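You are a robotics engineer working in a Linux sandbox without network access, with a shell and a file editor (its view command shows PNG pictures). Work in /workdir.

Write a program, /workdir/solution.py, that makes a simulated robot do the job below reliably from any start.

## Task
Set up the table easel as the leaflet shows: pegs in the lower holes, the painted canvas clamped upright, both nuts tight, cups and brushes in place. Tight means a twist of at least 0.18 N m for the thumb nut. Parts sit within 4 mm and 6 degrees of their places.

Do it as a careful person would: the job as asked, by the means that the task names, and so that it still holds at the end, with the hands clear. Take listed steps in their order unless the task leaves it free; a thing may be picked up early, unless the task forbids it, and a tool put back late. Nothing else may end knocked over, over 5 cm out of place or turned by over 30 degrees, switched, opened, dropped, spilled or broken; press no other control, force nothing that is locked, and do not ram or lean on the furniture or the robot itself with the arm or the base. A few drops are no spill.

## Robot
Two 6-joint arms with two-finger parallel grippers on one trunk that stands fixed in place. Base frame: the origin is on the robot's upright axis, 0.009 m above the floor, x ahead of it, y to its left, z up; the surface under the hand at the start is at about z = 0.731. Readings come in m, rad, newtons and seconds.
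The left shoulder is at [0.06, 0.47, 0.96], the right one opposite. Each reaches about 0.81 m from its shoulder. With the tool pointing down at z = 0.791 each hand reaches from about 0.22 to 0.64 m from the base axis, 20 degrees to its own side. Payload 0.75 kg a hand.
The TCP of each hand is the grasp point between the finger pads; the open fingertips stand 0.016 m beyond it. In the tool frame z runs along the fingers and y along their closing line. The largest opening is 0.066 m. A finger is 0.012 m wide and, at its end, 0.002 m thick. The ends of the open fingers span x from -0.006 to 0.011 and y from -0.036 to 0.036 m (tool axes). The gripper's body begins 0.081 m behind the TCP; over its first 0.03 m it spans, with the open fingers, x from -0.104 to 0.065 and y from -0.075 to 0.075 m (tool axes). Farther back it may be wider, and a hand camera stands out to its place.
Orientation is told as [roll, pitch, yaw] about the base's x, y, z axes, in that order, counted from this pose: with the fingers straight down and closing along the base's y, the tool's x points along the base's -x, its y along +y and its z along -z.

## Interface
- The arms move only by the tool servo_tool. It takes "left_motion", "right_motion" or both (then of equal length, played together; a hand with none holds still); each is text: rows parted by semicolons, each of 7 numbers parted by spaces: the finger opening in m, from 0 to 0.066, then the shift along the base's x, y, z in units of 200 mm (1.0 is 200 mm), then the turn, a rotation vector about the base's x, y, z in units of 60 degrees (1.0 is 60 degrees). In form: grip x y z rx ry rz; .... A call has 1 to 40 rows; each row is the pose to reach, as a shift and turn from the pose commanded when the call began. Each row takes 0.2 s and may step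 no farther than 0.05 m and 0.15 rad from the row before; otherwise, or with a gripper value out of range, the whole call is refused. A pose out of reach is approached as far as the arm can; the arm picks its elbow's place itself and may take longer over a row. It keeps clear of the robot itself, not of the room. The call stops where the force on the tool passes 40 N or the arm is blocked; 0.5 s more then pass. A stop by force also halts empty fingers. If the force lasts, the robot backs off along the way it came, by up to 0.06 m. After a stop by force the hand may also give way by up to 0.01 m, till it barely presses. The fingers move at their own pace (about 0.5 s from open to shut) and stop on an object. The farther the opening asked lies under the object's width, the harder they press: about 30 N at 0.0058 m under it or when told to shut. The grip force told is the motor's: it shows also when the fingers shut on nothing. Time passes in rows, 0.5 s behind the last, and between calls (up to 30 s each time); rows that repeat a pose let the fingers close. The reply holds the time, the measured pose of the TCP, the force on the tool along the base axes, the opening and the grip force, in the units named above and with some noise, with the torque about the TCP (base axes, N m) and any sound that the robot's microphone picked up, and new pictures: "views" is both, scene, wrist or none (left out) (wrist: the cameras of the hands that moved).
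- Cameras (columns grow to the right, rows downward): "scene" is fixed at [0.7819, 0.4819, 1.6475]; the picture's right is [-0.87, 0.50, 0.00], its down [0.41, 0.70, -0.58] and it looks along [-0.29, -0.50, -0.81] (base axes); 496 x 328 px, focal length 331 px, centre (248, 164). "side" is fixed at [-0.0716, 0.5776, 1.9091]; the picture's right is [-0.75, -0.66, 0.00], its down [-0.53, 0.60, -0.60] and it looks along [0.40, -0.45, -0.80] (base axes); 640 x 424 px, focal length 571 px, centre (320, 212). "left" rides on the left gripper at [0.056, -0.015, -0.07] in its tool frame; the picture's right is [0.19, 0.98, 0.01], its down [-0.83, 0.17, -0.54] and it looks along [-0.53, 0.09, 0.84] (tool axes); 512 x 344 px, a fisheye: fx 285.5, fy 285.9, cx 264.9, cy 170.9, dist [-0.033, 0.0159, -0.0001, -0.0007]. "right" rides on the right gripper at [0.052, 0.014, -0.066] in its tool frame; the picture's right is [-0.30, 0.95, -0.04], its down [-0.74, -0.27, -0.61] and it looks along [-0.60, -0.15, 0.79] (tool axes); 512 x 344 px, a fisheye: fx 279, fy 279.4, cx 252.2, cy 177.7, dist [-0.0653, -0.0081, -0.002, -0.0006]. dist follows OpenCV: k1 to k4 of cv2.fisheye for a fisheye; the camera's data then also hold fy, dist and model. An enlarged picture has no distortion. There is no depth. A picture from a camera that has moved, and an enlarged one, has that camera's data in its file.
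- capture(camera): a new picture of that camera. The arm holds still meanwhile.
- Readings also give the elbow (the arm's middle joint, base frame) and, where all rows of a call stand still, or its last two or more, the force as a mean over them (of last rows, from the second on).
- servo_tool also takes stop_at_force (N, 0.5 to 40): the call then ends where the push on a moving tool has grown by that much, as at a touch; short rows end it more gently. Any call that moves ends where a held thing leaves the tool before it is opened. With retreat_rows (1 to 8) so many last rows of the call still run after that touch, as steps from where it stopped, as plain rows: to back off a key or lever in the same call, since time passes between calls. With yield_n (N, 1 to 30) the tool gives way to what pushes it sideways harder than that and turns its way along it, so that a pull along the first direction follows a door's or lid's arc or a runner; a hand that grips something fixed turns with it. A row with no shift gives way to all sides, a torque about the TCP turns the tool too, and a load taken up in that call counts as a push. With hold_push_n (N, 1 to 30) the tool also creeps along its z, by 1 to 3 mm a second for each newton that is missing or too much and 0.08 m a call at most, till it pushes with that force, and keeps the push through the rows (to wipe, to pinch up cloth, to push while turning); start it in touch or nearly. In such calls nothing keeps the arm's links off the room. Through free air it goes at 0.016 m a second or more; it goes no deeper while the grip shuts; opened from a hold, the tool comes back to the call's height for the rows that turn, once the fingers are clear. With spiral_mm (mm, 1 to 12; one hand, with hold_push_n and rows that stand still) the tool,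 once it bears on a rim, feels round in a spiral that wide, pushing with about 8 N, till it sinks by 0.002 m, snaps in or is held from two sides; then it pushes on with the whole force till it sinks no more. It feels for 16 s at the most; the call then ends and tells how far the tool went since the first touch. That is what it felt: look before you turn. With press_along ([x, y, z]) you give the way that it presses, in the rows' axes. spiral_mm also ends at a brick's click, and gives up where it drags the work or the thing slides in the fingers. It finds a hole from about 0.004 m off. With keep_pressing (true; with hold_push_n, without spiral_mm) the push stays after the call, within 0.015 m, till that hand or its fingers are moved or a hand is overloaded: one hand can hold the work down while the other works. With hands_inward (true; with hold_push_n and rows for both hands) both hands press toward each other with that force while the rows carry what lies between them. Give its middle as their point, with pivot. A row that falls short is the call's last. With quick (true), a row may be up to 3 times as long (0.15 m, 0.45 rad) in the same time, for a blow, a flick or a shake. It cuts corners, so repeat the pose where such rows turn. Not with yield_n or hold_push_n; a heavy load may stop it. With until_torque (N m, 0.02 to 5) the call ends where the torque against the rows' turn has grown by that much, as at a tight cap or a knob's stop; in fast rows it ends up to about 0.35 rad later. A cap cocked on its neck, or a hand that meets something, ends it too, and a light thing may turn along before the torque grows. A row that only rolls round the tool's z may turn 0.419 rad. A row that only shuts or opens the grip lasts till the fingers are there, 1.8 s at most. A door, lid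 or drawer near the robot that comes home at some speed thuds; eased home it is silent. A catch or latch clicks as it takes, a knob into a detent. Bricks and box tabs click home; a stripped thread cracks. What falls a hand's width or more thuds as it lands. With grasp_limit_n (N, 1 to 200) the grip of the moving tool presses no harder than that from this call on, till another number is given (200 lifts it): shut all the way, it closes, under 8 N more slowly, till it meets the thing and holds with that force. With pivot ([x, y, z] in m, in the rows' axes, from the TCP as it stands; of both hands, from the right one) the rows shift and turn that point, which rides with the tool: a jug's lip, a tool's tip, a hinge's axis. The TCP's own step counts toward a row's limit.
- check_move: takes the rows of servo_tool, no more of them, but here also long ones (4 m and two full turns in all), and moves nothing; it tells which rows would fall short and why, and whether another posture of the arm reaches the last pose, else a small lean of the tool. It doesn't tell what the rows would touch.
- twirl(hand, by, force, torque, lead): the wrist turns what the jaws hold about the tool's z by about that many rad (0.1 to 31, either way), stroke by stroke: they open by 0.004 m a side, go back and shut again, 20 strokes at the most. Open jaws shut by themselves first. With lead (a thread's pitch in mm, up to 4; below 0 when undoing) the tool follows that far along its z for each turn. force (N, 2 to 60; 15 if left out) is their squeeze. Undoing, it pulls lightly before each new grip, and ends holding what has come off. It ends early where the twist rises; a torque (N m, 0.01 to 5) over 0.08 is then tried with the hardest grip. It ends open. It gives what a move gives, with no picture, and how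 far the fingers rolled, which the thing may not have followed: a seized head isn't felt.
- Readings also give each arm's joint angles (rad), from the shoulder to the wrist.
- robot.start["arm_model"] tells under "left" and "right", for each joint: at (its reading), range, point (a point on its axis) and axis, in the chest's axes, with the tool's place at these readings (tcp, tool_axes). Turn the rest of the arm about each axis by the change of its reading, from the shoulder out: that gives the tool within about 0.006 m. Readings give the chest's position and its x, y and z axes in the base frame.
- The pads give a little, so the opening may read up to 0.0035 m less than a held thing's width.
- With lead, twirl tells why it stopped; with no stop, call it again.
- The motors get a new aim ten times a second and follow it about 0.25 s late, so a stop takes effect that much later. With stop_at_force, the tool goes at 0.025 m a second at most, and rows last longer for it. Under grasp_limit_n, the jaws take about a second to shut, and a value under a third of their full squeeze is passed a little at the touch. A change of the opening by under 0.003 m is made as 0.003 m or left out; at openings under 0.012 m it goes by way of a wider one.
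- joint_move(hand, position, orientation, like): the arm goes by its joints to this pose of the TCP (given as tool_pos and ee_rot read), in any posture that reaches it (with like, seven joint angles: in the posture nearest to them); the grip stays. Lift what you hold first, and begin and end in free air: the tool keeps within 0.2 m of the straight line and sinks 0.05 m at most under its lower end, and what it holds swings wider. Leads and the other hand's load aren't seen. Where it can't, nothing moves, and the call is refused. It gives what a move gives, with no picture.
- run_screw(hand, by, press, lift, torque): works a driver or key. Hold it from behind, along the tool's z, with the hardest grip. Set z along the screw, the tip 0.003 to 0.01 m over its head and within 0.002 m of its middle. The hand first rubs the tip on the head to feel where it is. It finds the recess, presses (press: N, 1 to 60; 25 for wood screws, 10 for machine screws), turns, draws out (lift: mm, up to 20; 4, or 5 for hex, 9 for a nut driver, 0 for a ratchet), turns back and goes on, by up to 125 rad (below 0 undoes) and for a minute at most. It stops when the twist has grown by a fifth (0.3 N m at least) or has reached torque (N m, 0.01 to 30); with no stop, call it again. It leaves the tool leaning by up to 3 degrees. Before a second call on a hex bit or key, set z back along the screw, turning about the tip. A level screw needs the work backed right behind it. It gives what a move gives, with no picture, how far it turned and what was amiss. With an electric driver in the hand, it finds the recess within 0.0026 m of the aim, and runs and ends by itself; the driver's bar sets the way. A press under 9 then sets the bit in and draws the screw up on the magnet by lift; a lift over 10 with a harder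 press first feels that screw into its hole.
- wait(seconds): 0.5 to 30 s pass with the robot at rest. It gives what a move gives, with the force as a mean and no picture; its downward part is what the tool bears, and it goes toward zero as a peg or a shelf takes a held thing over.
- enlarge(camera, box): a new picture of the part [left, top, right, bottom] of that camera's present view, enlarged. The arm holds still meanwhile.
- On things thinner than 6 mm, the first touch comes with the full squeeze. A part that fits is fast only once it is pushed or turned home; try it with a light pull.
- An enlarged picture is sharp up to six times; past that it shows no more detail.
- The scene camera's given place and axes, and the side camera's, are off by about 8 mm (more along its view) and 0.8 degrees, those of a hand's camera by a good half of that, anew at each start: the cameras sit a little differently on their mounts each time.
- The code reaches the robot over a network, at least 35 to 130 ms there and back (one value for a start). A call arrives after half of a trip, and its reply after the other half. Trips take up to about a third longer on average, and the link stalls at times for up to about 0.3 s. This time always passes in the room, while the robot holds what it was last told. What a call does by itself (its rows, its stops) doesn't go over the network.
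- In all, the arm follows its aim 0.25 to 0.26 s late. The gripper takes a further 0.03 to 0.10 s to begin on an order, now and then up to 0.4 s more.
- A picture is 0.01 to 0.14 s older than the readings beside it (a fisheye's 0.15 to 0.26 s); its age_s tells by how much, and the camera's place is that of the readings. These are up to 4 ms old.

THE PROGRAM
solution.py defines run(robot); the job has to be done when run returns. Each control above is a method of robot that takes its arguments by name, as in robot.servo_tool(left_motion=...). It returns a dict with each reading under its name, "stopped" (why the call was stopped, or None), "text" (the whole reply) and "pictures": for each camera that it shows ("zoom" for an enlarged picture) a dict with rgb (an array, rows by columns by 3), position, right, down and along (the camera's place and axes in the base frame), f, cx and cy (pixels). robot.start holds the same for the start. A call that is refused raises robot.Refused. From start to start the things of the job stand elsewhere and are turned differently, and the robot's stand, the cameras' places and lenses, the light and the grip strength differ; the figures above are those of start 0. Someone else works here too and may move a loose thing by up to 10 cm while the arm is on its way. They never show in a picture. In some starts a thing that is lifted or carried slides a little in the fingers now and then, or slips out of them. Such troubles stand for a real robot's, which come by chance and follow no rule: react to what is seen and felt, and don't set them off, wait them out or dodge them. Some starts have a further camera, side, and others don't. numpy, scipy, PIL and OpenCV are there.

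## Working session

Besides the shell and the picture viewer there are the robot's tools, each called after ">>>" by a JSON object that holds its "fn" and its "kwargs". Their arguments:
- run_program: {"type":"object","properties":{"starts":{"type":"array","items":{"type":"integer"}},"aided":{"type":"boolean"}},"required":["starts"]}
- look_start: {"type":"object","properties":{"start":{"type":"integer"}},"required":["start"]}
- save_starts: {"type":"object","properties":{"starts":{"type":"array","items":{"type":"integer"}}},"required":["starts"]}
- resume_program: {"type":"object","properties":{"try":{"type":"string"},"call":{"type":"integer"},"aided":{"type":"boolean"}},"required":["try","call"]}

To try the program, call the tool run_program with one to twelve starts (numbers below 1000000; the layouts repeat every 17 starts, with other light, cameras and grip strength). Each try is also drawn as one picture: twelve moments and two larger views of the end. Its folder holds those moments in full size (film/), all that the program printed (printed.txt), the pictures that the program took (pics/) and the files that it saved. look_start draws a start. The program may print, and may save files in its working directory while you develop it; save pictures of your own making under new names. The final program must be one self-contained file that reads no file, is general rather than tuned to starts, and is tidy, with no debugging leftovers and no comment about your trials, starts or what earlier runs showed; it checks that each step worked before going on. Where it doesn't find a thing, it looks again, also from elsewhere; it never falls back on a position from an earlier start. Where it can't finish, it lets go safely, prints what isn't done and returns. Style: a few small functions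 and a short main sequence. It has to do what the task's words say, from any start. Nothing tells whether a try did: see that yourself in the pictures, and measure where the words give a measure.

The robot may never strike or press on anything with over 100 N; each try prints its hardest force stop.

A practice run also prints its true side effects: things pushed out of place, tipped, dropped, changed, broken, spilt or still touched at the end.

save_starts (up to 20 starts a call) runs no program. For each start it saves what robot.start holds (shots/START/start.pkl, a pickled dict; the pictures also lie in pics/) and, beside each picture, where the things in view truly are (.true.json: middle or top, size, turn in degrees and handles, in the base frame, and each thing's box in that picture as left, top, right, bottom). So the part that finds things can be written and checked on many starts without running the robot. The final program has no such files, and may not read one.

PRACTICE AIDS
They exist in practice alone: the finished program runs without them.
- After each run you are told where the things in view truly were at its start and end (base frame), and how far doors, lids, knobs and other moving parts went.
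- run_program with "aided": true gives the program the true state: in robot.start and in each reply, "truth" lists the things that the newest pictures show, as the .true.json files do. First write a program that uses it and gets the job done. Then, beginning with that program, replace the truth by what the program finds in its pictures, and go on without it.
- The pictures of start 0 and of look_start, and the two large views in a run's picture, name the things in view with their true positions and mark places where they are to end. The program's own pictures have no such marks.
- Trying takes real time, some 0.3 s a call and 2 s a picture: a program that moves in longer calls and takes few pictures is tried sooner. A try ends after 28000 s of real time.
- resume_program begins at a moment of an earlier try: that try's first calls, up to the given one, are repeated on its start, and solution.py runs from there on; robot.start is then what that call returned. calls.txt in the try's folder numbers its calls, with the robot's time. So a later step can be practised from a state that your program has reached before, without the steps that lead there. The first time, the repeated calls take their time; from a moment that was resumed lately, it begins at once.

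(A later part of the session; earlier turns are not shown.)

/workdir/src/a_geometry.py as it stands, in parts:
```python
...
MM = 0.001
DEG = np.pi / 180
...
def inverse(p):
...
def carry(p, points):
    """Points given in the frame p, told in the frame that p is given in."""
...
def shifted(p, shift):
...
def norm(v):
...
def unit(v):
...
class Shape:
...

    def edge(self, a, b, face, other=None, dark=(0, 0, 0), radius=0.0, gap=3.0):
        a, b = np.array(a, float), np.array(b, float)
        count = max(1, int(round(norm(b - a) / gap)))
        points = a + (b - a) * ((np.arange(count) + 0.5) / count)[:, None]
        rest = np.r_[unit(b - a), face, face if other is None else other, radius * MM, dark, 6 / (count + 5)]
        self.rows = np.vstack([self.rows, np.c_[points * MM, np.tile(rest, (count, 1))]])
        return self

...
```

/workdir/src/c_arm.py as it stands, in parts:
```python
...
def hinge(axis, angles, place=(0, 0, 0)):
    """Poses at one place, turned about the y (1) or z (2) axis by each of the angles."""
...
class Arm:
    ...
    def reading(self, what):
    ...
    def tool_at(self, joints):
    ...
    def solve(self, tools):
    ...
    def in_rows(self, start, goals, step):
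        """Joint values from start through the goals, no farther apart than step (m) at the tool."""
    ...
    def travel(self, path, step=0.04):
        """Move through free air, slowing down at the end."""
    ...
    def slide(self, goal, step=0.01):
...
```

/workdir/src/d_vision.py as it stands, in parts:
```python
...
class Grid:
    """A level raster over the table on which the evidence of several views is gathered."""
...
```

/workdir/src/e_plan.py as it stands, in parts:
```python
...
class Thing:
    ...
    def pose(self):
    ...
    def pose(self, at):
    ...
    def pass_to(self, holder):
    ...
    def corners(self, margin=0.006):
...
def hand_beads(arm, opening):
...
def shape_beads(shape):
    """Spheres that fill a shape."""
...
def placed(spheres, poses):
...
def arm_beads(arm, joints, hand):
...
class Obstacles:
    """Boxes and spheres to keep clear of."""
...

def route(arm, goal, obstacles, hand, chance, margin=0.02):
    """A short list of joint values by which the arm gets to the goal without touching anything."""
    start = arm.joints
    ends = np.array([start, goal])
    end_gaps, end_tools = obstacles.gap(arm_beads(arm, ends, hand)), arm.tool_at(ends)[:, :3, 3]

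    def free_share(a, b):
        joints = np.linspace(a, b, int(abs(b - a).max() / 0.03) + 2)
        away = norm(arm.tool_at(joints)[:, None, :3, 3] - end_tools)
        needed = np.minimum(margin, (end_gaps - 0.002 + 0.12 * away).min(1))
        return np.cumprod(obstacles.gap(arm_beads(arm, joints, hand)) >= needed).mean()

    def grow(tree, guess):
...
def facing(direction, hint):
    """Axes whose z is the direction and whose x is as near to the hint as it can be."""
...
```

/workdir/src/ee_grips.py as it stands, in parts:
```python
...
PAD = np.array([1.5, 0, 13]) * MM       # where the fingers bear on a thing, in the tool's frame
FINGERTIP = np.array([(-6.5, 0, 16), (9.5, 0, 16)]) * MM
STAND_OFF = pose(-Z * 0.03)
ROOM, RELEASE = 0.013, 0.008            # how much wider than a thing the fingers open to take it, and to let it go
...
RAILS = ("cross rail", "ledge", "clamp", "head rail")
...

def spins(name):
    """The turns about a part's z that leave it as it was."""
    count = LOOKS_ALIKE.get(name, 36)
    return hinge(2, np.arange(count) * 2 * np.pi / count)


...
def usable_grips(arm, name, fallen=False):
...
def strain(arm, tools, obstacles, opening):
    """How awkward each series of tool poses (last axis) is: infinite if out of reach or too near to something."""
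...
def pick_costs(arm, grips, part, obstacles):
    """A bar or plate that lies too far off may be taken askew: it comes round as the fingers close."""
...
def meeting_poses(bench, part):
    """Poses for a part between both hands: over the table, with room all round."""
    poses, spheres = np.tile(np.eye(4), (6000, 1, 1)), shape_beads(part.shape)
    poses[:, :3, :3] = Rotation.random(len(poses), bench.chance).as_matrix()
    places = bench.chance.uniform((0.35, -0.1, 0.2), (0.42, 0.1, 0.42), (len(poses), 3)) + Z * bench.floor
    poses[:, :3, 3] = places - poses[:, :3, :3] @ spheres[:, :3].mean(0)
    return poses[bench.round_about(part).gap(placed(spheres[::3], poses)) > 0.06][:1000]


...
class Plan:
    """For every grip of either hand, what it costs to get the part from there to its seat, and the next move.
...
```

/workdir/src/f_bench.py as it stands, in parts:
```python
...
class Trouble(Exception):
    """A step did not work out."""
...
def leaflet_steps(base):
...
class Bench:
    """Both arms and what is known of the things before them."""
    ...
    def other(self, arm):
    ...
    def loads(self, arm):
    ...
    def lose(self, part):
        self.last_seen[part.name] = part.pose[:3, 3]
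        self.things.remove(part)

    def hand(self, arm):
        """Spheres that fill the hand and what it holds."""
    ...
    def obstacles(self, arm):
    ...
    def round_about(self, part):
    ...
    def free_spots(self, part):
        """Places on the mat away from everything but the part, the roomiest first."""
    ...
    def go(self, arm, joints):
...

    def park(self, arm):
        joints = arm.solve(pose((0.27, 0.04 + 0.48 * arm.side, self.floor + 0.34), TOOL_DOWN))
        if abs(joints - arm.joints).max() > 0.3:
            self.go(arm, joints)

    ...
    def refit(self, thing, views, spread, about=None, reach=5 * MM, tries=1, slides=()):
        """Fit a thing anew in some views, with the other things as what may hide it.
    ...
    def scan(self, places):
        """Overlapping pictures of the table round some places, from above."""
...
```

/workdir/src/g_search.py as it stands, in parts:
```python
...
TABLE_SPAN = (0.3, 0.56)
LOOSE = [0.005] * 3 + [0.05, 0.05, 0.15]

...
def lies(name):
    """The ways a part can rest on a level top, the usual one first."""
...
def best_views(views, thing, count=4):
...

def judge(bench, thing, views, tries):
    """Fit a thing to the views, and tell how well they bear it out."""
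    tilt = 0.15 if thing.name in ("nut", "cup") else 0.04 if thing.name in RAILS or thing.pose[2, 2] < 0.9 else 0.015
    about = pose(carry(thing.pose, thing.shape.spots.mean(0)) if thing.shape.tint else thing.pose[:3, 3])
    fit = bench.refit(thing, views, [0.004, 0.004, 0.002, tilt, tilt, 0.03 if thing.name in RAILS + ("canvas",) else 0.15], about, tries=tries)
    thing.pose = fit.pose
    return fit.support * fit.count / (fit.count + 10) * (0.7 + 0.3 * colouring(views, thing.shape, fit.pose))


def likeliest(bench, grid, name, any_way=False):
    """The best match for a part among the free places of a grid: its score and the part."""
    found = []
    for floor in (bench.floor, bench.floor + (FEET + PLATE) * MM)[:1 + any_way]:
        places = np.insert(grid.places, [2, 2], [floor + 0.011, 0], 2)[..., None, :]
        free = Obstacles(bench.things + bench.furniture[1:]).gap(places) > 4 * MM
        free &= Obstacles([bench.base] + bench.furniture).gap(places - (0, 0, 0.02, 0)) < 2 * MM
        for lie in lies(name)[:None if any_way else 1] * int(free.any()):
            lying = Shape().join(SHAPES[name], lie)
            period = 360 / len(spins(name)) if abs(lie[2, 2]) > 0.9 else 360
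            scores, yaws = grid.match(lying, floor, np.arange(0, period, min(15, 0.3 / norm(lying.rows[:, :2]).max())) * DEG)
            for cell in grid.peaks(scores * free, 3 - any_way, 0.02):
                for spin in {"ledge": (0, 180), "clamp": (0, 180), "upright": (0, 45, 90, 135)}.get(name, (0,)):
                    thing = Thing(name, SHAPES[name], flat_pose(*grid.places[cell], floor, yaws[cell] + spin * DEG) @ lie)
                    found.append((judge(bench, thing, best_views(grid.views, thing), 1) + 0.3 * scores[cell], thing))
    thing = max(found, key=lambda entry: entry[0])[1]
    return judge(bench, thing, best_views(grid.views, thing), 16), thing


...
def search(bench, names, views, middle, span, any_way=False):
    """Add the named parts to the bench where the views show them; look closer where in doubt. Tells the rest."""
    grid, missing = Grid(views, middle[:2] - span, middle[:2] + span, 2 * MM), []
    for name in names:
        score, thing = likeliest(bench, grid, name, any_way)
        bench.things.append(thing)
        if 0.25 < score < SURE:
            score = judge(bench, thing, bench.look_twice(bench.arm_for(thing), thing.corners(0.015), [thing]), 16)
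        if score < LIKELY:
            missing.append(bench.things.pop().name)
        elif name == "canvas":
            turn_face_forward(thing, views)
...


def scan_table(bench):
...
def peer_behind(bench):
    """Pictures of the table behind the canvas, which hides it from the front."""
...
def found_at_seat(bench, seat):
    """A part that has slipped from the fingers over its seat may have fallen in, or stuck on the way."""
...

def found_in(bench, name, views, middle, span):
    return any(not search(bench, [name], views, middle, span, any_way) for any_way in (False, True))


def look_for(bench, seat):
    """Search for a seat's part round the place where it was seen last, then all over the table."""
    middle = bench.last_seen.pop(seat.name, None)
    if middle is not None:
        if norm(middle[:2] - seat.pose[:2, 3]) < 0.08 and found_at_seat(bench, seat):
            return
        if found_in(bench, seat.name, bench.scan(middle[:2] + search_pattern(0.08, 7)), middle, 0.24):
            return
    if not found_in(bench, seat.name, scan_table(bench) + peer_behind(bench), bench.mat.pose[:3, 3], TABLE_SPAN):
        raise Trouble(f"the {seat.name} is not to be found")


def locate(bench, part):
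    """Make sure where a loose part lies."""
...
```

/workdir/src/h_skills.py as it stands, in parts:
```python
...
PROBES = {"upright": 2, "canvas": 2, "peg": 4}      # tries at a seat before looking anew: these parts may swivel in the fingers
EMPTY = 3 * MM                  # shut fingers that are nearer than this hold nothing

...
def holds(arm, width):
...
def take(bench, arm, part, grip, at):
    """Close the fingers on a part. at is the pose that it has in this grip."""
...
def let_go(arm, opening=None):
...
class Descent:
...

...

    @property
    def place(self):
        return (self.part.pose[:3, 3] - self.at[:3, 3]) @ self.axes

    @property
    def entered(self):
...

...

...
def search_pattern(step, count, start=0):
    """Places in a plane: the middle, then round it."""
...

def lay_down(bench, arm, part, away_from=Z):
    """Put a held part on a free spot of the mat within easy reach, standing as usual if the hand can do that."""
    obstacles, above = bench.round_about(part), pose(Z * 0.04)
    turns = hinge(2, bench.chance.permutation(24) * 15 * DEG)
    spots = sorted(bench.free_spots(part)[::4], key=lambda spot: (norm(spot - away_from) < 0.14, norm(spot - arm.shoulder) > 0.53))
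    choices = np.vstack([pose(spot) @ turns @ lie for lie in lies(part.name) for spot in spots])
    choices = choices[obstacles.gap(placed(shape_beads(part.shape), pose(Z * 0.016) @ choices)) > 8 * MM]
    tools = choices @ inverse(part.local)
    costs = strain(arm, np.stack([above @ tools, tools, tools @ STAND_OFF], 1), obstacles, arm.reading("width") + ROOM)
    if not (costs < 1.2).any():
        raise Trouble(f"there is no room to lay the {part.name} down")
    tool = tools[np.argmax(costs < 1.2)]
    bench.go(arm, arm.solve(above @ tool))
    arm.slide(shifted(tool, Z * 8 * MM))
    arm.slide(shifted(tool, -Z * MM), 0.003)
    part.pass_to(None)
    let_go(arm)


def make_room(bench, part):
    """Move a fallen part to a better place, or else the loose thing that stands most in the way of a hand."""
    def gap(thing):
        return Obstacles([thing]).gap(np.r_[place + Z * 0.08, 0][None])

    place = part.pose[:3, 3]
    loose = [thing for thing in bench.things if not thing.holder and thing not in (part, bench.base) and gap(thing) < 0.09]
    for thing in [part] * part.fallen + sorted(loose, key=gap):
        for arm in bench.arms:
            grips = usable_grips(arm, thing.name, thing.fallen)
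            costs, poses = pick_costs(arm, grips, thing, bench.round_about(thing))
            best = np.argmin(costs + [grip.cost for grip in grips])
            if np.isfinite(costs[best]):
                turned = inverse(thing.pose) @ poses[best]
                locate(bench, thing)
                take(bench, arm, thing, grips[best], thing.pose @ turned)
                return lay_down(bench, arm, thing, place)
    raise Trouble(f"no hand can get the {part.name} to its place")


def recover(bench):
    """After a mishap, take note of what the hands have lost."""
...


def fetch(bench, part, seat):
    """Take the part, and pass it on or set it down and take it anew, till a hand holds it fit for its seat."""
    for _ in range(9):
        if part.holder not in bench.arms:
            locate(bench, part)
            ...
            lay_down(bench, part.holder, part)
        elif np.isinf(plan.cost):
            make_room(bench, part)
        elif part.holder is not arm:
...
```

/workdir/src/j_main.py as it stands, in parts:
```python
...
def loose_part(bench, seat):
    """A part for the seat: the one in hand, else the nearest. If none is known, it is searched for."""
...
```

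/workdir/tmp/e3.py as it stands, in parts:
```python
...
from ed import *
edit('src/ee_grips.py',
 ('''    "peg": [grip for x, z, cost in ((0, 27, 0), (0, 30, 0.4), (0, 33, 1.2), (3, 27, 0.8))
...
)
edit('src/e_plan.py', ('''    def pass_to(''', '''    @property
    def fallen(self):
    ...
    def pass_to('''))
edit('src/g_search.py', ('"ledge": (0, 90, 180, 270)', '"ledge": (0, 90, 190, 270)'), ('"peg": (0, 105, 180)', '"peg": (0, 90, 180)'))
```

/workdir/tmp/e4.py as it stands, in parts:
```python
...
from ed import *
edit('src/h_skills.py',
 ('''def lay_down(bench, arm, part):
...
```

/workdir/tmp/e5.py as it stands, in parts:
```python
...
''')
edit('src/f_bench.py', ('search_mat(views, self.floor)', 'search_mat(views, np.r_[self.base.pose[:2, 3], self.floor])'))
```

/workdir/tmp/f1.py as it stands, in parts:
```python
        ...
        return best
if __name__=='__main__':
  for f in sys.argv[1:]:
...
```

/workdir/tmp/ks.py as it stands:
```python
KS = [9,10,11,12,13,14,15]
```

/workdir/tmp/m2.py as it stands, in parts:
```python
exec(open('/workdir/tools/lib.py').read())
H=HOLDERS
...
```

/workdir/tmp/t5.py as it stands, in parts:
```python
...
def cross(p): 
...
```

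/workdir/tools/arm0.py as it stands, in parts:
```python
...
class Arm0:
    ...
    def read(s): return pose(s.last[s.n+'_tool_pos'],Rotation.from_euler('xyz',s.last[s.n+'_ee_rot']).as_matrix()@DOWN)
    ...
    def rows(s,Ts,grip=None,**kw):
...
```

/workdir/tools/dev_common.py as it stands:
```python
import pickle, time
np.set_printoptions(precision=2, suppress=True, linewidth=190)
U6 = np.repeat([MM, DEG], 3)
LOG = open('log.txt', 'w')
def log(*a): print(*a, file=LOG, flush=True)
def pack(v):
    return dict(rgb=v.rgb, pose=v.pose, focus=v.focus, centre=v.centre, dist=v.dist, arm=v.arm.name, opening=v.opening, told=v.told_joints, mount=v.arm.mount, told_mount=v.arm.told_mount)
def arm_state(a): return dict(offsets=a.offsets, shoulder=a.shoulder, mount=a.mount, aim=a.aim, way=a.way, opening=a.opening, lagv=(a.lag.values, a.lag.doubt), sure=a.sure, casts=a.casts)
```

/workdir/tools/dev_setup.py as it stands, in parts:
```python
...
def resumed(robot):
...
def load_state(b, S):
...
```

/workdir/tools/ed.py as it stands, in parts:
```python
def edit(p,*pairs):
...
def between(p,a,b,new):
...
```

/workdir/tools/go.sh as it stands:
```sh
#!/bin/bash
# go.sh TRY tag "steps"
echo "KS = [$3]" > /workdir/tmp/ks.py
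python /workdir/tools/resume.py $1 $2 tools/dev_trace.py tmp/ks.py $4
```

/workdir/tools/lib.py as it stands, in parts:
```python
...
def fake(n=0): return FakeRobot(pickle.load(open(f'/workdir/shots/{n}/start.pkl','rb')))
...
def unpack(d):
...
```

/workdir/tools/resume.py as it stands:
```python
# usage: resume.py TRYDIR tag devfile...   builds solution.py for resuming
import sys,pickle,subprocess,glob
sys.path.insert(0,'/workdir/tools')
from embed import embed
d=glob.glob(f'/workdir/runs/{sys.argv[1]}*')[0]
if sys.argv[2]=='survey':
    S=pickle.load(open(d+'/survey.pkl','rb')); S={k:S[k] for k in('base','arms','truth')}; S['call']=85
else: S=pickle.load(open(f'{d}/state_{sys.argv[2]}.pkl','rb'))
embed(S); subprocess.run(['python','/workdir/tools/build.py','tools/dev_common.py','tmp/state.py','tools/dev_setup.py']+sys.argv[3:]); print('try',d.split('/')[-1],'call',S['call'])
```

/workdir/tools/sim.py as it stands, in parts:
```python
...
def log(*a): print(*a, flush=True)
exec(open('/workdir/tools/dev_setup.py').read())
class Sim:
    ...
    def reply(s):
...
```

```bash
cd /workdir && cat > tmp/dv1.py <<'E'
def run(robot):
    STATE['call'] = 517
    b = resumed(robot); S = leaflet_steps(b.base); a = b.arms[1]; part = loose_part(b, S[4])
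    p = Plan(b, part, S[4]); g = p.holds[p.first][1]; part.holder, part.local = a, inverse(g.tool); a.opening = 0; a.sure = False
    p = Plan(b, part, S[4]); at = p.moves[p.first][1]; seat = S[4]
    q = a.solve(shifted(at, seat.pose[:3, :3] @ seat.hover) @ inverse(part.local)); ob = b.obstacles(a)
    path = route(a, q, ob, b.hand(a), b.chance); rows = np.array(a.in_rows(a.joints, path, .04))
    for r in rows: print(r, (a.tool_at(r)[:3, 3] - Z * b.floor) / MM, round(float(ob.gap(arm_beads(a, r, b.hand(a)))) / MM))
    print(a.travel(path), a.reply['text'][:400], a.reading('width'))
E
tools/go.sh 045_start16 s4 4 tmp/dv1.py
```

```text
2250 lines
try 045_start16 call 496
```

>>> {"fn": "resume_program", "kwargs": {"try": "045_start16", "call": 517}}

```text
start 16: the program ran to its end; ended at 885 s after 5 calls; force stops 0; side effects: easel peg1 is still touched; picture: runs/050_start16/film.png
truly, at the start (base frame, m): easel base middle [0.415, -0.043, 0.785], turned -84.0 degrees; easel upright middle [0.587, 0.071, 0.871], turned 70.0 degrees; rest peg middle [0.585, -0.305, 0.771], turned -160.0 degrees; easel upright middle [0.576, -0.097, 0.871], turned 83.0 degrees; rest peg middle [0.259, -0.335, 0.771], turned -52.0 degrees; cross rail middle [0.366, 0.22, 0.761], turned 65.0 degrees; picture ledge middle [0.45, 0.255, 0.764], turned 79.0 degrees; top clamp middle [0.549, 0.227, 0.764], turned 86.0 degrees; head rail middle [0.633, 0.242, 0.76], turned -117.0 degrees; painted canvas middle [0.556, -0.332, 0.804], turned 83.0 degrees; dipper cup middle [0.37, -0.247, 0.773], turned -118.0 degrees; dipper cup middle [0.501, -0.359, 0.773], turned -139.0 degrees; blue stencil brush middle [0.458, -0.356, 0.814], turned -180.0 degrees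; green stencil brush middle [0.47, -0.3, 0.809], turned 129.0 degrees; yellow stencil brush middle [0.459, -0.231, 0.804], turned 109.0 degrees; thumb nut middle [0.296, -0.055, 0.761], turned -112.0 degrees
truly, at the end (base frame, m): easel base middle [0.416, -0.043, 0.785], turned -84.0 degrees; easel upright middle [0.426, 0.019, 0.895], turned 96.0 degrees; rest peg middle [0.407, 0.017, 0.837], turned 85.0 degrees; easel upright middle [0.438, -0.101, 0.895], turned 96.0 degrees; rest peg middle [0.391, -0.107, 0.843], turned -83.0 degrees; cross rail middle [0.419, -0.043, 0.82], turned -84.0 degrees; picture ledge middle [0.45, 0.255, 0.764], turned 79.0 degrees; top clamp middle [0.549, 0.227, 0.764], turned 86.0 degrees; head rail middle [0.633, 0.242, 0.76], turned -117.0 degrees; painted canvas middle [0.349, -0.407, 0.804], turned 1.0 degrees; dipper cup middle [0.37, -0.247, 0.773], turned -118.0 degrees; dipper cup middle [0.501, -0.359, 0.773], turned -139.0 degrees; blue stencil brush middle [0.459, -0.356, 0.814], turned -180.0 degrees; green stencil brush middle [0.47, -0.3, 0.809], turned 129.0 degrees; yellow stencil brush middle [0.459, -0.231, 0.804], turned 109.0 degrees; thumb nut middle [0.296, -0.055, 0.761], turned -112.0 degrees
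[ 0.58  0.2   2.18 -0.06  1.13  0.16] [ 273.58 -341.73   83.17] 45
[ 0.6   0.17  2.17 -0.13  1.13  0.29] [ 286.04 -344.31   94.24] 50
[ 0.61  0.13  2.16 -0.19  1.13  0.43] [ 298.53 -346.51  106.39] 48
[ 0.62  0.1   2.15 -0.26  1.13  0.56] [ 310.92 -348.36  119.67] 45
[ 0.63  0.06  2.14 -0.32  1.13  0.7 ] [ 323.08 -349.9   134.1 ] 43
[ 0.68  0.1   2.13 -0.44  1.1   0.86] [ 338.54 -343.08  130.06] 48
[ 0.73  0.14  2.12 -0.57  1.07  1.02] [ 353.69 -332.01  127.01] 58
[ 0.78  0.18  2.1  -0.69  1.03  1.18] [ 367.73 -316.6   124.61] 63
[ 0.84  0.22  2.09 -0.81  1.    1.35] [ 379.88 -296.94  122.5 ] 56
[ 0.89  0.26  2.08 -0.93  0.97  1.51] [ 389.34 -273.32  120.32] 47
[ 0.94  0.3   2.07 -1.06  0.94  1.67] [ 395.38 -246.18  117.74] 28
[ 0.99  0.34  2.05 -1.18  0.9   1.83] [ 397.37 -216.14  114.45] 26
[ 1.04  0.38  2.04 -1.3   0.87  1.99] [ 394.78 -183.94  110.15] 45
[ 1.1   0.42  2.03 -1.42  0.84  2.15] [ 387.23 -150.44  104.61] 15
[ 1.15  0.47  2.02 -1.55  0.81  2.31] [ 374.52 -116.57   97.63] 9
True time_s: 885.2
left_tool_pos: [0.26, 0.5332, 1.09]
left_ee_rot: [0.096, 0.052, -0.019]
left_wrist_force: [-0.5, -0.1, -2.3]
left_ft_torque: [-0.04, -0.04, -0.01]
left_width: 0.0357
left_grasp_force: 0.0
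left_joint angles: [-0.204, -0.473, 0.0, 1.929, -0.106, 1.716, -0.241]
left_elbow: [-0.0221, 0.453, 1.2539]
right_tool_pos: [0.3735, -0.1184, 0.8477]
right_ee_rot: [-0.04, -0.951, 0.131]
right_wrist 0.0127
```

```bash
cd /workdir; cat > solution.py <<'E'
def run(robot):
    print([l for l in robot.start['text'].split('\n') if not l.startswith(('left','chest'))])
E
```

```text
(no output)
```

>>> {"fn": "resume_program", "kwargs": {"try": "045_start16", "call": 518}}

```text
start 16: the program ran to its end; ended at 882 s after 0 calls; force stops 0; side effects: easel peg1 is still touched; picture: runs/051_start16/film.png
truly, at the start (base frame, m): easel base middle [0.415, -0.043, 0.785], turned -84.0 degrees; easel upright middle [0.587, 0.071, 0.871], turned 70.0 degrees; rest peg middle [0.585, -0.305, 0.771], turned -160.0 degrees; easel upright middle [0.576, -0.097, 0.871], turned 83.0 degrees; rest peg middle [0.259, -0.335, 0.771], turned -52.0 degrees; cross rail middle [0.366, 0.22, 0.761], turned 65.0 degrees; picture ledge middle [0.45, 0.255, 0.764], turned 79.0 degrees; top clamp middle [0.549, 0.227, 0.764], turned 86.0 degrees; head rail middle [0.633, 0.242, 0.76], turned -117.0 degrees; painted canvas middle [0.556, -0.332, 0.804], turned 83.0 degrees; dipper cup middle [0.37, -0.247, 0.773], turned -118.0 degrees; dipper cup middle [0.501, -0.359, 0.773], turned -139.0 degrees; blue stencil brush middle [0.458, -0.356, 0.814], turned -180.0 degrees; green stencil brush middle [0.47, -0.3, 0.809], turned 129.0 degrees; yellow stencil brush middle [0.459, -0.231, 0.804], turned 109.0 degrees; thumb nut middle [0.296, -0.055, 0.761], turned -112.0 degrees
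truly, at the end (base frame, m): easel base middle [0.416, -0.043, 0.785], turned -84.0 degrees; easel upright middle [0.426, 0.019, 0.895], turned 96.0 degrees; rest peg middle [0.407, 0.017, 0.837], turned 85.0 degrees; easel upright middle [0.438, -0.101, 0.895], turned 96.0 degrees; rest peg middle [0.391, -0.107, 0.844], turned -83.0 degrees; cross rail middle [0.419, -0.043, 0.82], turned -84.0 degrees; picture ledge middle [0.45, 0.255, 0.764], turned 79.0 degrees; top clamp middle [0.549, 0.227, 0.764], turned 86.0 degrees; head rail middle [0.633, 0.242, 0.76], turned -117.0 degrees; painted canvas middle [0.349, -0.407, 0.804], turned 1.0 degrees; dipper cup middle [0.37, -0.247, 0.773], turned -118.0 degrees; dipper cup middle [0.501, -0.359, 0.773], turned -139.0 degrees; blue stencil brush middle [0.459, -0.356, 0.814], turned -180.0 degrees; green stencil brush middle [0.47, -0.3, 0.809], turned 129.0 degrees; yellow stencil brush middle [0.459, -0.231, 0.804], turned 109.0 degrees; thumb nut middle [0.296, -0.055, 0.761], turned -112.0 degrees
['time_s: 881.9', 'right_tool_pos: [0.3734, -0.1175, 0.8479]', 'right_ee_rot: [-0.04, -0.953, 0.127]', 'right_wrist_force: [-0.6, -1.7, 1.2]', 'right_ft_torque: [0.01, -0.03, -0.09]', 'right_width: 0.0127', 'right_grasp_force: 33.0', 'right_joint angles: [1.154, 0.468, 0.0, 2.016, -1.506, 0.803, 2.267]', 'right_elbow: [0.136, -0.298, 1.201]', "right joints allow a turn about the tool's z of: [0.698, -5.236]"]
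```

```bash
cd /workdir && cat > tmp/e6.py <<'E'
import sys; sys.path.insert(0,'tools')
from ed import *
edit('src/e_plan.py',
 ('''def route(arm, goal, obstacles, hand, chance, margin=0.02):
    """A short list of joint values by which the arm gets to the goal without touching anything."""
''','''def route(arm, goal, gaps, chance, margin=0.02):
    """A short list of joint values that leads to the goal. gaps(joints) tells the distances that have to stay open."""
'''),
 ('obstacles.gap(arm_beads(arm, ends, hand)), arm', 'gaps(ends), arm'),
 ('0.12 * away).min(1))', '0.12 * away[..., None]).min(1))'),
 ('np.cumprod(obstacles.gap(arm_beads(arm, joints, hand)) >= needed).mean()', 'np.cumprod((gaps(joints) >= needed).all(1)).mean()'))
edit('src/a_geometry.py', ('''    def edge(self, a, b''', '''    @property
    def middle(self):
        return (self.rows[:, :3].min(0) + self.rows[:, :3].max(0)) / 2

    def edge(self, a, b'''))
between('src/f_bench.py', '    def go(', '    def park(', '''    def go(self, arm, goal):
        """Move through free air. A load is kept back from the table's edge if that can be done."""
        obstacles, hand = self.obstacles(arm), self.hand(arm)

        def gaps(joints, loads=()):
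            over_mat = [inverse(self.mat.pose) @ arm.tool_at(joints) @ load.local @ pose(load.shape.middle) for load in loads]
            return np.stack([obstacles.gap(arm_beads(arm, joints, hand))] + [at[:, 0, 3] + 0.13 for at in over_mat], 1)

        path = route(arm, goal, functools.partial(gaps, loads=self.loads(arm)), self.chance) or route(arm, goal, gaps, self.chance)
        if not path or not arm.travel(path):
            raise Trouble(f"the {arm.name} arm did not get through")

''')
edit('src/ee_grips.py',
 ('def spins(name):', 'def spins(name, most=36):'), ('LOOKS_ALIKE.get(name, 36)', 'LOOKS_ALIKE.get(name, most)'),
 ('''    poses[:, :3, :3] = Rotation.random(len(poses), bench.chance).as_matrix()
    places = bench.chance.uniform''', '''    chance = np.random.default_rng(part.failures)
    poses[:, :3, :3] = Rotation.random(len(poses), chance).as_matrix()
    places = chance.uniform'''))
between('src/h_skills.py', 'def lay_down', 'def recover', '''def lay_down(bench, arm, part, away_from=Z):
    """Put a held part on a free spot of the mat within easy reach, standing as usual if the hand can do that."""
    obstacles, above = bench.round_about(part), pose(Z * 0.04)
    turns = hinge(2, bench.chance.permutation(12) * 30 * DEG)
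    spots = sorted(bench.free_spots(part)[::4], key=lambda spot: (norm(spot - away_from) < 0.14, norm(spot - arm.shoulder) > 0.53))
    choices = np.vstack([pose(spot) @ turns @ lie @ spin for lie in lies(part.name) for spin in spins(part.name, 4) for spot in spots])
    choices = choices[obstacles.gap(placed(shape_beads(part.shape), pose(Z * 0.016) @ choices)) > 8 * MM]
    tools = choices @ inverse(part.local)
    series = pose(Z * 3 * MM) @ np.stack([above @ tools, tools, tools @ STAND_OFF], 1)
    costs = strain(arm, series, obstacles, arm.reading("width") + ROOM)
    if not np.isfinite(costs).any():
        raise Trouble(f"there is no room to lay the {part.name} down")
    tool = tools[np.maximum(costs, 1.2).argmin()]
    bench.go(arm, arm.solve(above @ tool))
    arm.slide(shifted(tool, Z * 8 * MM))
    arm.slide(shifted(tool, -Z * MM), 0.003)
    part.pass_to(None)
    let_go(arm)


def move_aside(bench, thing, place):
    """Move a loose thing away from a place. Tells whether a hand could do that."""
    options = []
    for arm in bench.arms:
        grips = usable_grips(arm, thing.name, thing.fallen)
        options += [(cost + grip.cost, arm, grip, inverse(thing.pose) @ at)
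                    for grip, cost, at in zip(grips, *pick_costs(arm, grips, thing, bench.round_about(thing)))]
    cost, arm, grip, turned = min(options, key=lambda option: option[0])
    if np.isfinite(cost):
        locate(bench, thing)
        take(bench, arm, thing, grip, thing.pose @ turned)
        lay_down(bench, arm, thing, place)
    return np.isfinite(cost)


def pushes(bench, part, count=5000):
    """Series of tool poses that push a part along the table, and how poor a place each brings it to."""
    spheres, chance = placed(shape_beads(part.shape), part.pose), bench.chance
    steps = hinge(2, np.arange(24) * 15 * DEG)[:, :, 0] * PUSH
    swept = spheres + (0, 0, 0.012, 0) + steps[:, None, None] * np.array([0.25, 0.5, 0.75, 1])[:, None, None]
    ends = carry(part.pose, part.shape.middle) + steps[:, :3]
    room = Obstacles([thing for thing in bench.things if thing is not part]).gap(swept[:, -1])
    far = cdist(ends, [arm.shoulder for arm in bench.arms]).min(1)
    costs = 40 * (np.maximum(far, 0.5) - np.minimum(room, 0.06) - 3 * np.minimum(carry(inverse(bench.mat.pose), ends)[:, 0], -0.1))
    costs[bench.round_about(part).gap(swept).min(1) < 0] += 5
    way, touch = chance.integers(24, size=count), chance.choice(spheres[:, :3], count)
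    tools = np.tile(np.eye(4), (count, 1, 1))
    tools[:, :3, :3] = facing(chance.normal(size=(count, 3)) * (0.8, 0.8, 0) - Z, chance.normal(size=(count, 3)))
    tools[:, :3, 3] = touch - tools[:, :3, :3] @ PAD
    tools[:, 2, 3] = carry(part.pose, part.shape.rows[:, :3])[:, 2].min() + 4 * MM - (tools[:, 2, :3] @ FINGERTIP.T).min(1)
    series = np.stack([tools] * 5, 1)
    series[..., :3, 3] += steps[way, None, :3] * np.array([[-0.5], [-0.5], [0.2], [0.9], [0.8]]) + np.outer([1, 0, 0, 0, 1], Z * 0.04)
    clear = Obstacles([part]).gap(placed(hand_beads(bench.arms[0], 0), series[:, 1])) > 4 * MM
    return series[clear], (costs[way] + 400 * abs(np.cross(ends[way] - touch, steps[way, :3])[:, 2]))[clear]


def sweep(bench, part):
    """With shut fingers, push a part toward more room and easier reach. Tells whether a hand could do that."""
    series, costs = pushes(bench, part)
    costs = costs + [strain(arm, series, bench.round_about(part), 0) for arm in bench.arms]
    if not np.isfinite(costs).any():
        return False
    side, best = np.unravel_index(costs.argmin(), costs.shape)
    arm, tools = bench.arms[side], series[best]
    bench.park(bench.other(arm))
    arm.grip(0)
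    bench.go(arm, arm.solve(tools[0]))
    for tool in tools[1:]:
        arm.slide(tool, 0.005)
    part.pose = shifted(part.pose, PUSH * unit(tools[3, :3, 3] - tools[2, :3, 3]))
    arm.opening = WIDE_OPEN / 2
    return True


def make_room(bench, part):
    """Get a part that is hard to take to a better place, or move the loose thing that stands most in the way."""
    def gap(thing):
        return Obstacles([thing]).gap(np.r_[place + Z * 0.08, 0][None])

    place = part.pose[:3, 3]
    if part.fallen and (move_aside(bench, part, place) or sweep(bench, part)):
        return
    loose = [thing for thing in bench.things if not thing.holder and thing not in (part, bench.base) and gap(thing) < 0.09]
    if not any(move_aside(bench, thing, place) for thing in sorted(loose, key=gap)) and (part.holder or not sweep(bench, part)):
        raise Trouble(f"no hand can get the {part.name} to its place")


''')
edit('src/h_skills.py', ('EMPTY = 3', 'PUSH = 0.06                     # how far a part is swept at a time\nEMPTY = 3'),
  ('        elif np.isinf(plan.cost):\n', '        elif np.isinf(plan.cost) or part.fallen and plan.cost > 9 + 2 * attempt:\n'),
  ('    for _ in range(9):\n        if part.holder not', '    for attempt in range(9):\n        if part.holder not'))
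edit('src/g_search.py',
 ('LOOSE = [', 'TUMBLED = [0.005, 0.005, 0.008, 0.3, 0.3, 0.3]\nLOOSE = ['),
 ('def judge(bench, thing, views, tries):', 'def judge(bench, thing, views, tries, any_way=False):'),
 ('''    fit = bench.refit(thing, views, [0.004, 0.004, 0.002, tilt, tilt, 0.03 if thing.name in RAILS + ("canvas",) else 0.15], about, tries=tries)
''','''    spread = [0.004, 0.004, 0.002, tilt, tilt, 0.03 if thing.name in RAILS + ("canvas",) else 0.15]
    fit = bench.refit(thing, views, spread, about, tries=tries)
    if any_way:
        thing.pose = fit.pose
        fit = bench.refit(thing, views, TUMBLED, about, tries=5 * tries)
'''),
 ('''    thing = max(found, key=lambda entry: entry[0])[1]
    return judge(bench, thing, best_views(grid.views, thing), 16), thing
''','''    things = [thing for _, thing in sorted(found, key=lambda entry: -entry[0])[:4 if any_way else 1]]
    return max(((judge(bench, thing, best_views(grid.views, thing), 16, any_way), thing) for thing in things), key=lambda entry: entry[0])
'''),
 ('thing.corners(0.015), [thing]), 16)', 'thing.corners(0.015), [thing]), 16, any_way)'))
between('src/g_search.py', 'def found_in', 'def locate', '''def found_in(bench, name, views, middle, span):
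    return not search(bench, [name], views, middle, span, any_way=True)


def look_for(bench, seat):
    """Search for a seat's part round the place where it was seen last, then all over the table."""
    middle = bench.last_seen.get(seat.name)
    if middle is None or not (norm(middle[:2] - seat.pose[:2, 3]) < 0.08 and found_at_seat(bench, seat) or
                              found_in(bench, seat.name, bench.scan(middle[:2] + search_pattern(0.08, 7)), middle, 0.24)):
        if not found_in(bench, seat.name, scan_table(bench) + peer_behind(bench), bench.mat.pose[:3, 3], TABLE_SPAN):
            raise Trouble(f"the {seat.name} is not to be found")
    bench.last_seen.pop(seat.name, None)


''')
edit('src/f_bench.py', ('self.last_seen[part.name] = part.pose[:3, 3]', 'self.last_seen[part.name] = carry(part.pose, part.shape.middle)'))
E
python tmp/e6.py; cat > tmp/d2.py <<'E'
exec(open('/workdir/tools/lib.py').read())
def log(*a): print(*a, flush=True)
exec(open('/workdir/tools/dev_setup.py').read())
def dcase(f):
    C=pickle.load(open(f,'rb')); b=Bench(fake(0)); load_state(b, pickle.load(open(f.replace('drop','state_d'),'rb'))); V=[]
    for d in C['views']:
        v=unpack(d); v.free,v.cast,v.doubt=d['free'],d['cast'],d['doubt']; V.append(v)
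    return b,V,C
if __name__=='__main__':
  for f in sys.argv[1:]:
    b,V,C=dcase(f); t=time.time(); g=Grid(V, C['middle'][:2]-C['span'], C['middle'][:2]+C['span'], 2*MM)
    s,th=likeliest(b,g,C['name'],True); m=carry(th.pose,th.shape.middle); T=min(C['truth'],key=lambda t:norm(t['centre']-m))
    print(f[5:],C['name'],round(s,2),(m-T['centre'])/MM,round(np.arccos(th.pose[2,2])/DEG),T['tilt'],round(time.time()-t),flush=True)
E
python tmp/d2.py runs/047_start{1,37}/drop?.pkl > tmp/o0.txt 2>&1 & python tmp/d2.py runs/047_start23/drop?.pkl; wait; cat tmp/o0.txt
```

```text
047_start23/drop1.pkl cross rail 0.92 [-4.69 -1.49  0.24] 8 8 20
047_start23/drop2.pkl peg 0.78 [-5.25 -0.98 -1.85] 180 180 36
047_start23/drop3.pkl peg 0.56 [-10.5  -11.11  -7.11] 56 120 51
047_start23/drop4.pkl peg 0.6 [-4.76 -8.5  -0.94] 111 120 55
047_start23/drop5.pkl green brush 0.89 [-4.99 -1.36 -1.85] 0 0 30
047_start1/drop1.pkl cross rail 0.55 [ 491.13 -478.5   753.25] 97 0 40
047_start1/drop2.pkl cross rail 0.68 [  830.9  -1000.75   759.28] 88 0 53
047_start1/drop3.pkl yellow brush 0.9 [8.46 6.44 1.13] 89 90 51
047_start1/drop4.pkl green brush 0.8 [ 3.41  8.31 -1.34] 89 89 44
047_start37/drop1.pkl peg 0.83 [ 4.96 -0.72  0.99] 94 94 39
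047_start37/drop2.pkl peg 0.78 [ 5.1  -0.45  1.07] 97 96 28
047_start37/drop3.pkl cup 0.81 [ 4.38 -0.76  0.76] 2 0 32
047_start37/drop4.pkl yellow brush 0.8 [4.55 0.05 0.26] 89 90 41
```

```bash
cd /workdir; ls; wc -l src/*.py; cat src/j_main.py; cat tools/full.sh; cat tools/build.py
```

```text
pics
runs
shots
solution.py
src
start0
tmp
tools
   257 src/a_geometry.py
   102 src/b_parts.py
   247 src/c_arm.py
   242 src/d_vision.py
   166 src/e_plan.py
   231 src/ee_grips.py
   303 src/f_bench.py
   157 src/g_search.py
   318 src/h_skills.py
    86 src/i_nuts.py
    54 src/j_main.py
  2163 total


# ---------------------------------------------------------------- the job

def loose_part(bench, seat):
    """A part for the seat: the one in hand, else the nearest. If none is known, it is searched for."""
    if all(thing.fitted for thing in bench.things if thing.name == seat.name):
        look_for(bench, seat)
    return min((thing for thing in bench.things if thing.name == seat.name and not thing.fitted),
               key=lambda part: part.failures - 9 * bool(part.holder) + norm(part.pose[:3, 3] - seat.pose[:3, 3]))


def install(bench, seat, tries=10):
    """Get a part into its seat and see that it is there."""
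    for left in range(tries)[::-1]:
        part = loose_part(bench, seat)
        try:
            if part.holder is bench.base and seat.bears(part):
                arm = bench.arm_for(part)
            else:
                arm, at = fetch(bench, part, seat)
                set_down(bench, arm, part, seat, at)
            confirm(bench, arm, part, seat)
            return part
        except Trouble:
            part.failures += 1
            if not left:
                raise
            recover(bench)


def withdraw(bench):
    """Lay down what the hands still hold, and take them out of the way."""
    for arm in bench.arms:
        with contextlib.suppress(Trouble, arm.robot.Refused):
            for part in bench.loads(arm):
                lay_down(bench, arm, part)
            bench.park(arm)


def run(robot):
    bench = Bench(robot)
    steps = leaflet_steps(bench.base)
    try:
        bench.survey()
        take_stock(bench, [seat.name for seat in steps])
        while steps:
            part = install(bench, steps[0])
            if part.name == "nut":
                tighten(bench, part, steps[0])
            steps.pop(0)
    except (Trouble, robot.Refused) as trouble:
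        print(f"Stopped: {trouble}. Not done: {', '.join(seat.name for seat in steps)}.")
    withdraw(bench)
#!/bin/bash
cd /workdir; python tools/build.py tools/dev_common.py tools/dev_setup.py tools/dev_trace.py $@
# usage: build.py [dev files...]  -> solution.py = src/*.py + dev files
import sys,glob
def source(): return ''.join(open(f).read() for f in sorted(glob.glob('/workdir/src/*.py')))
if __name__=='__main__':
    s=source()+''.join('\n'+open(f).read() for f in sys.argv[1:])
    compile(s,'solution.py','exec');open('/workdir/solution.py','w').write(s);print(len(s.split('\n')),'lines')
```

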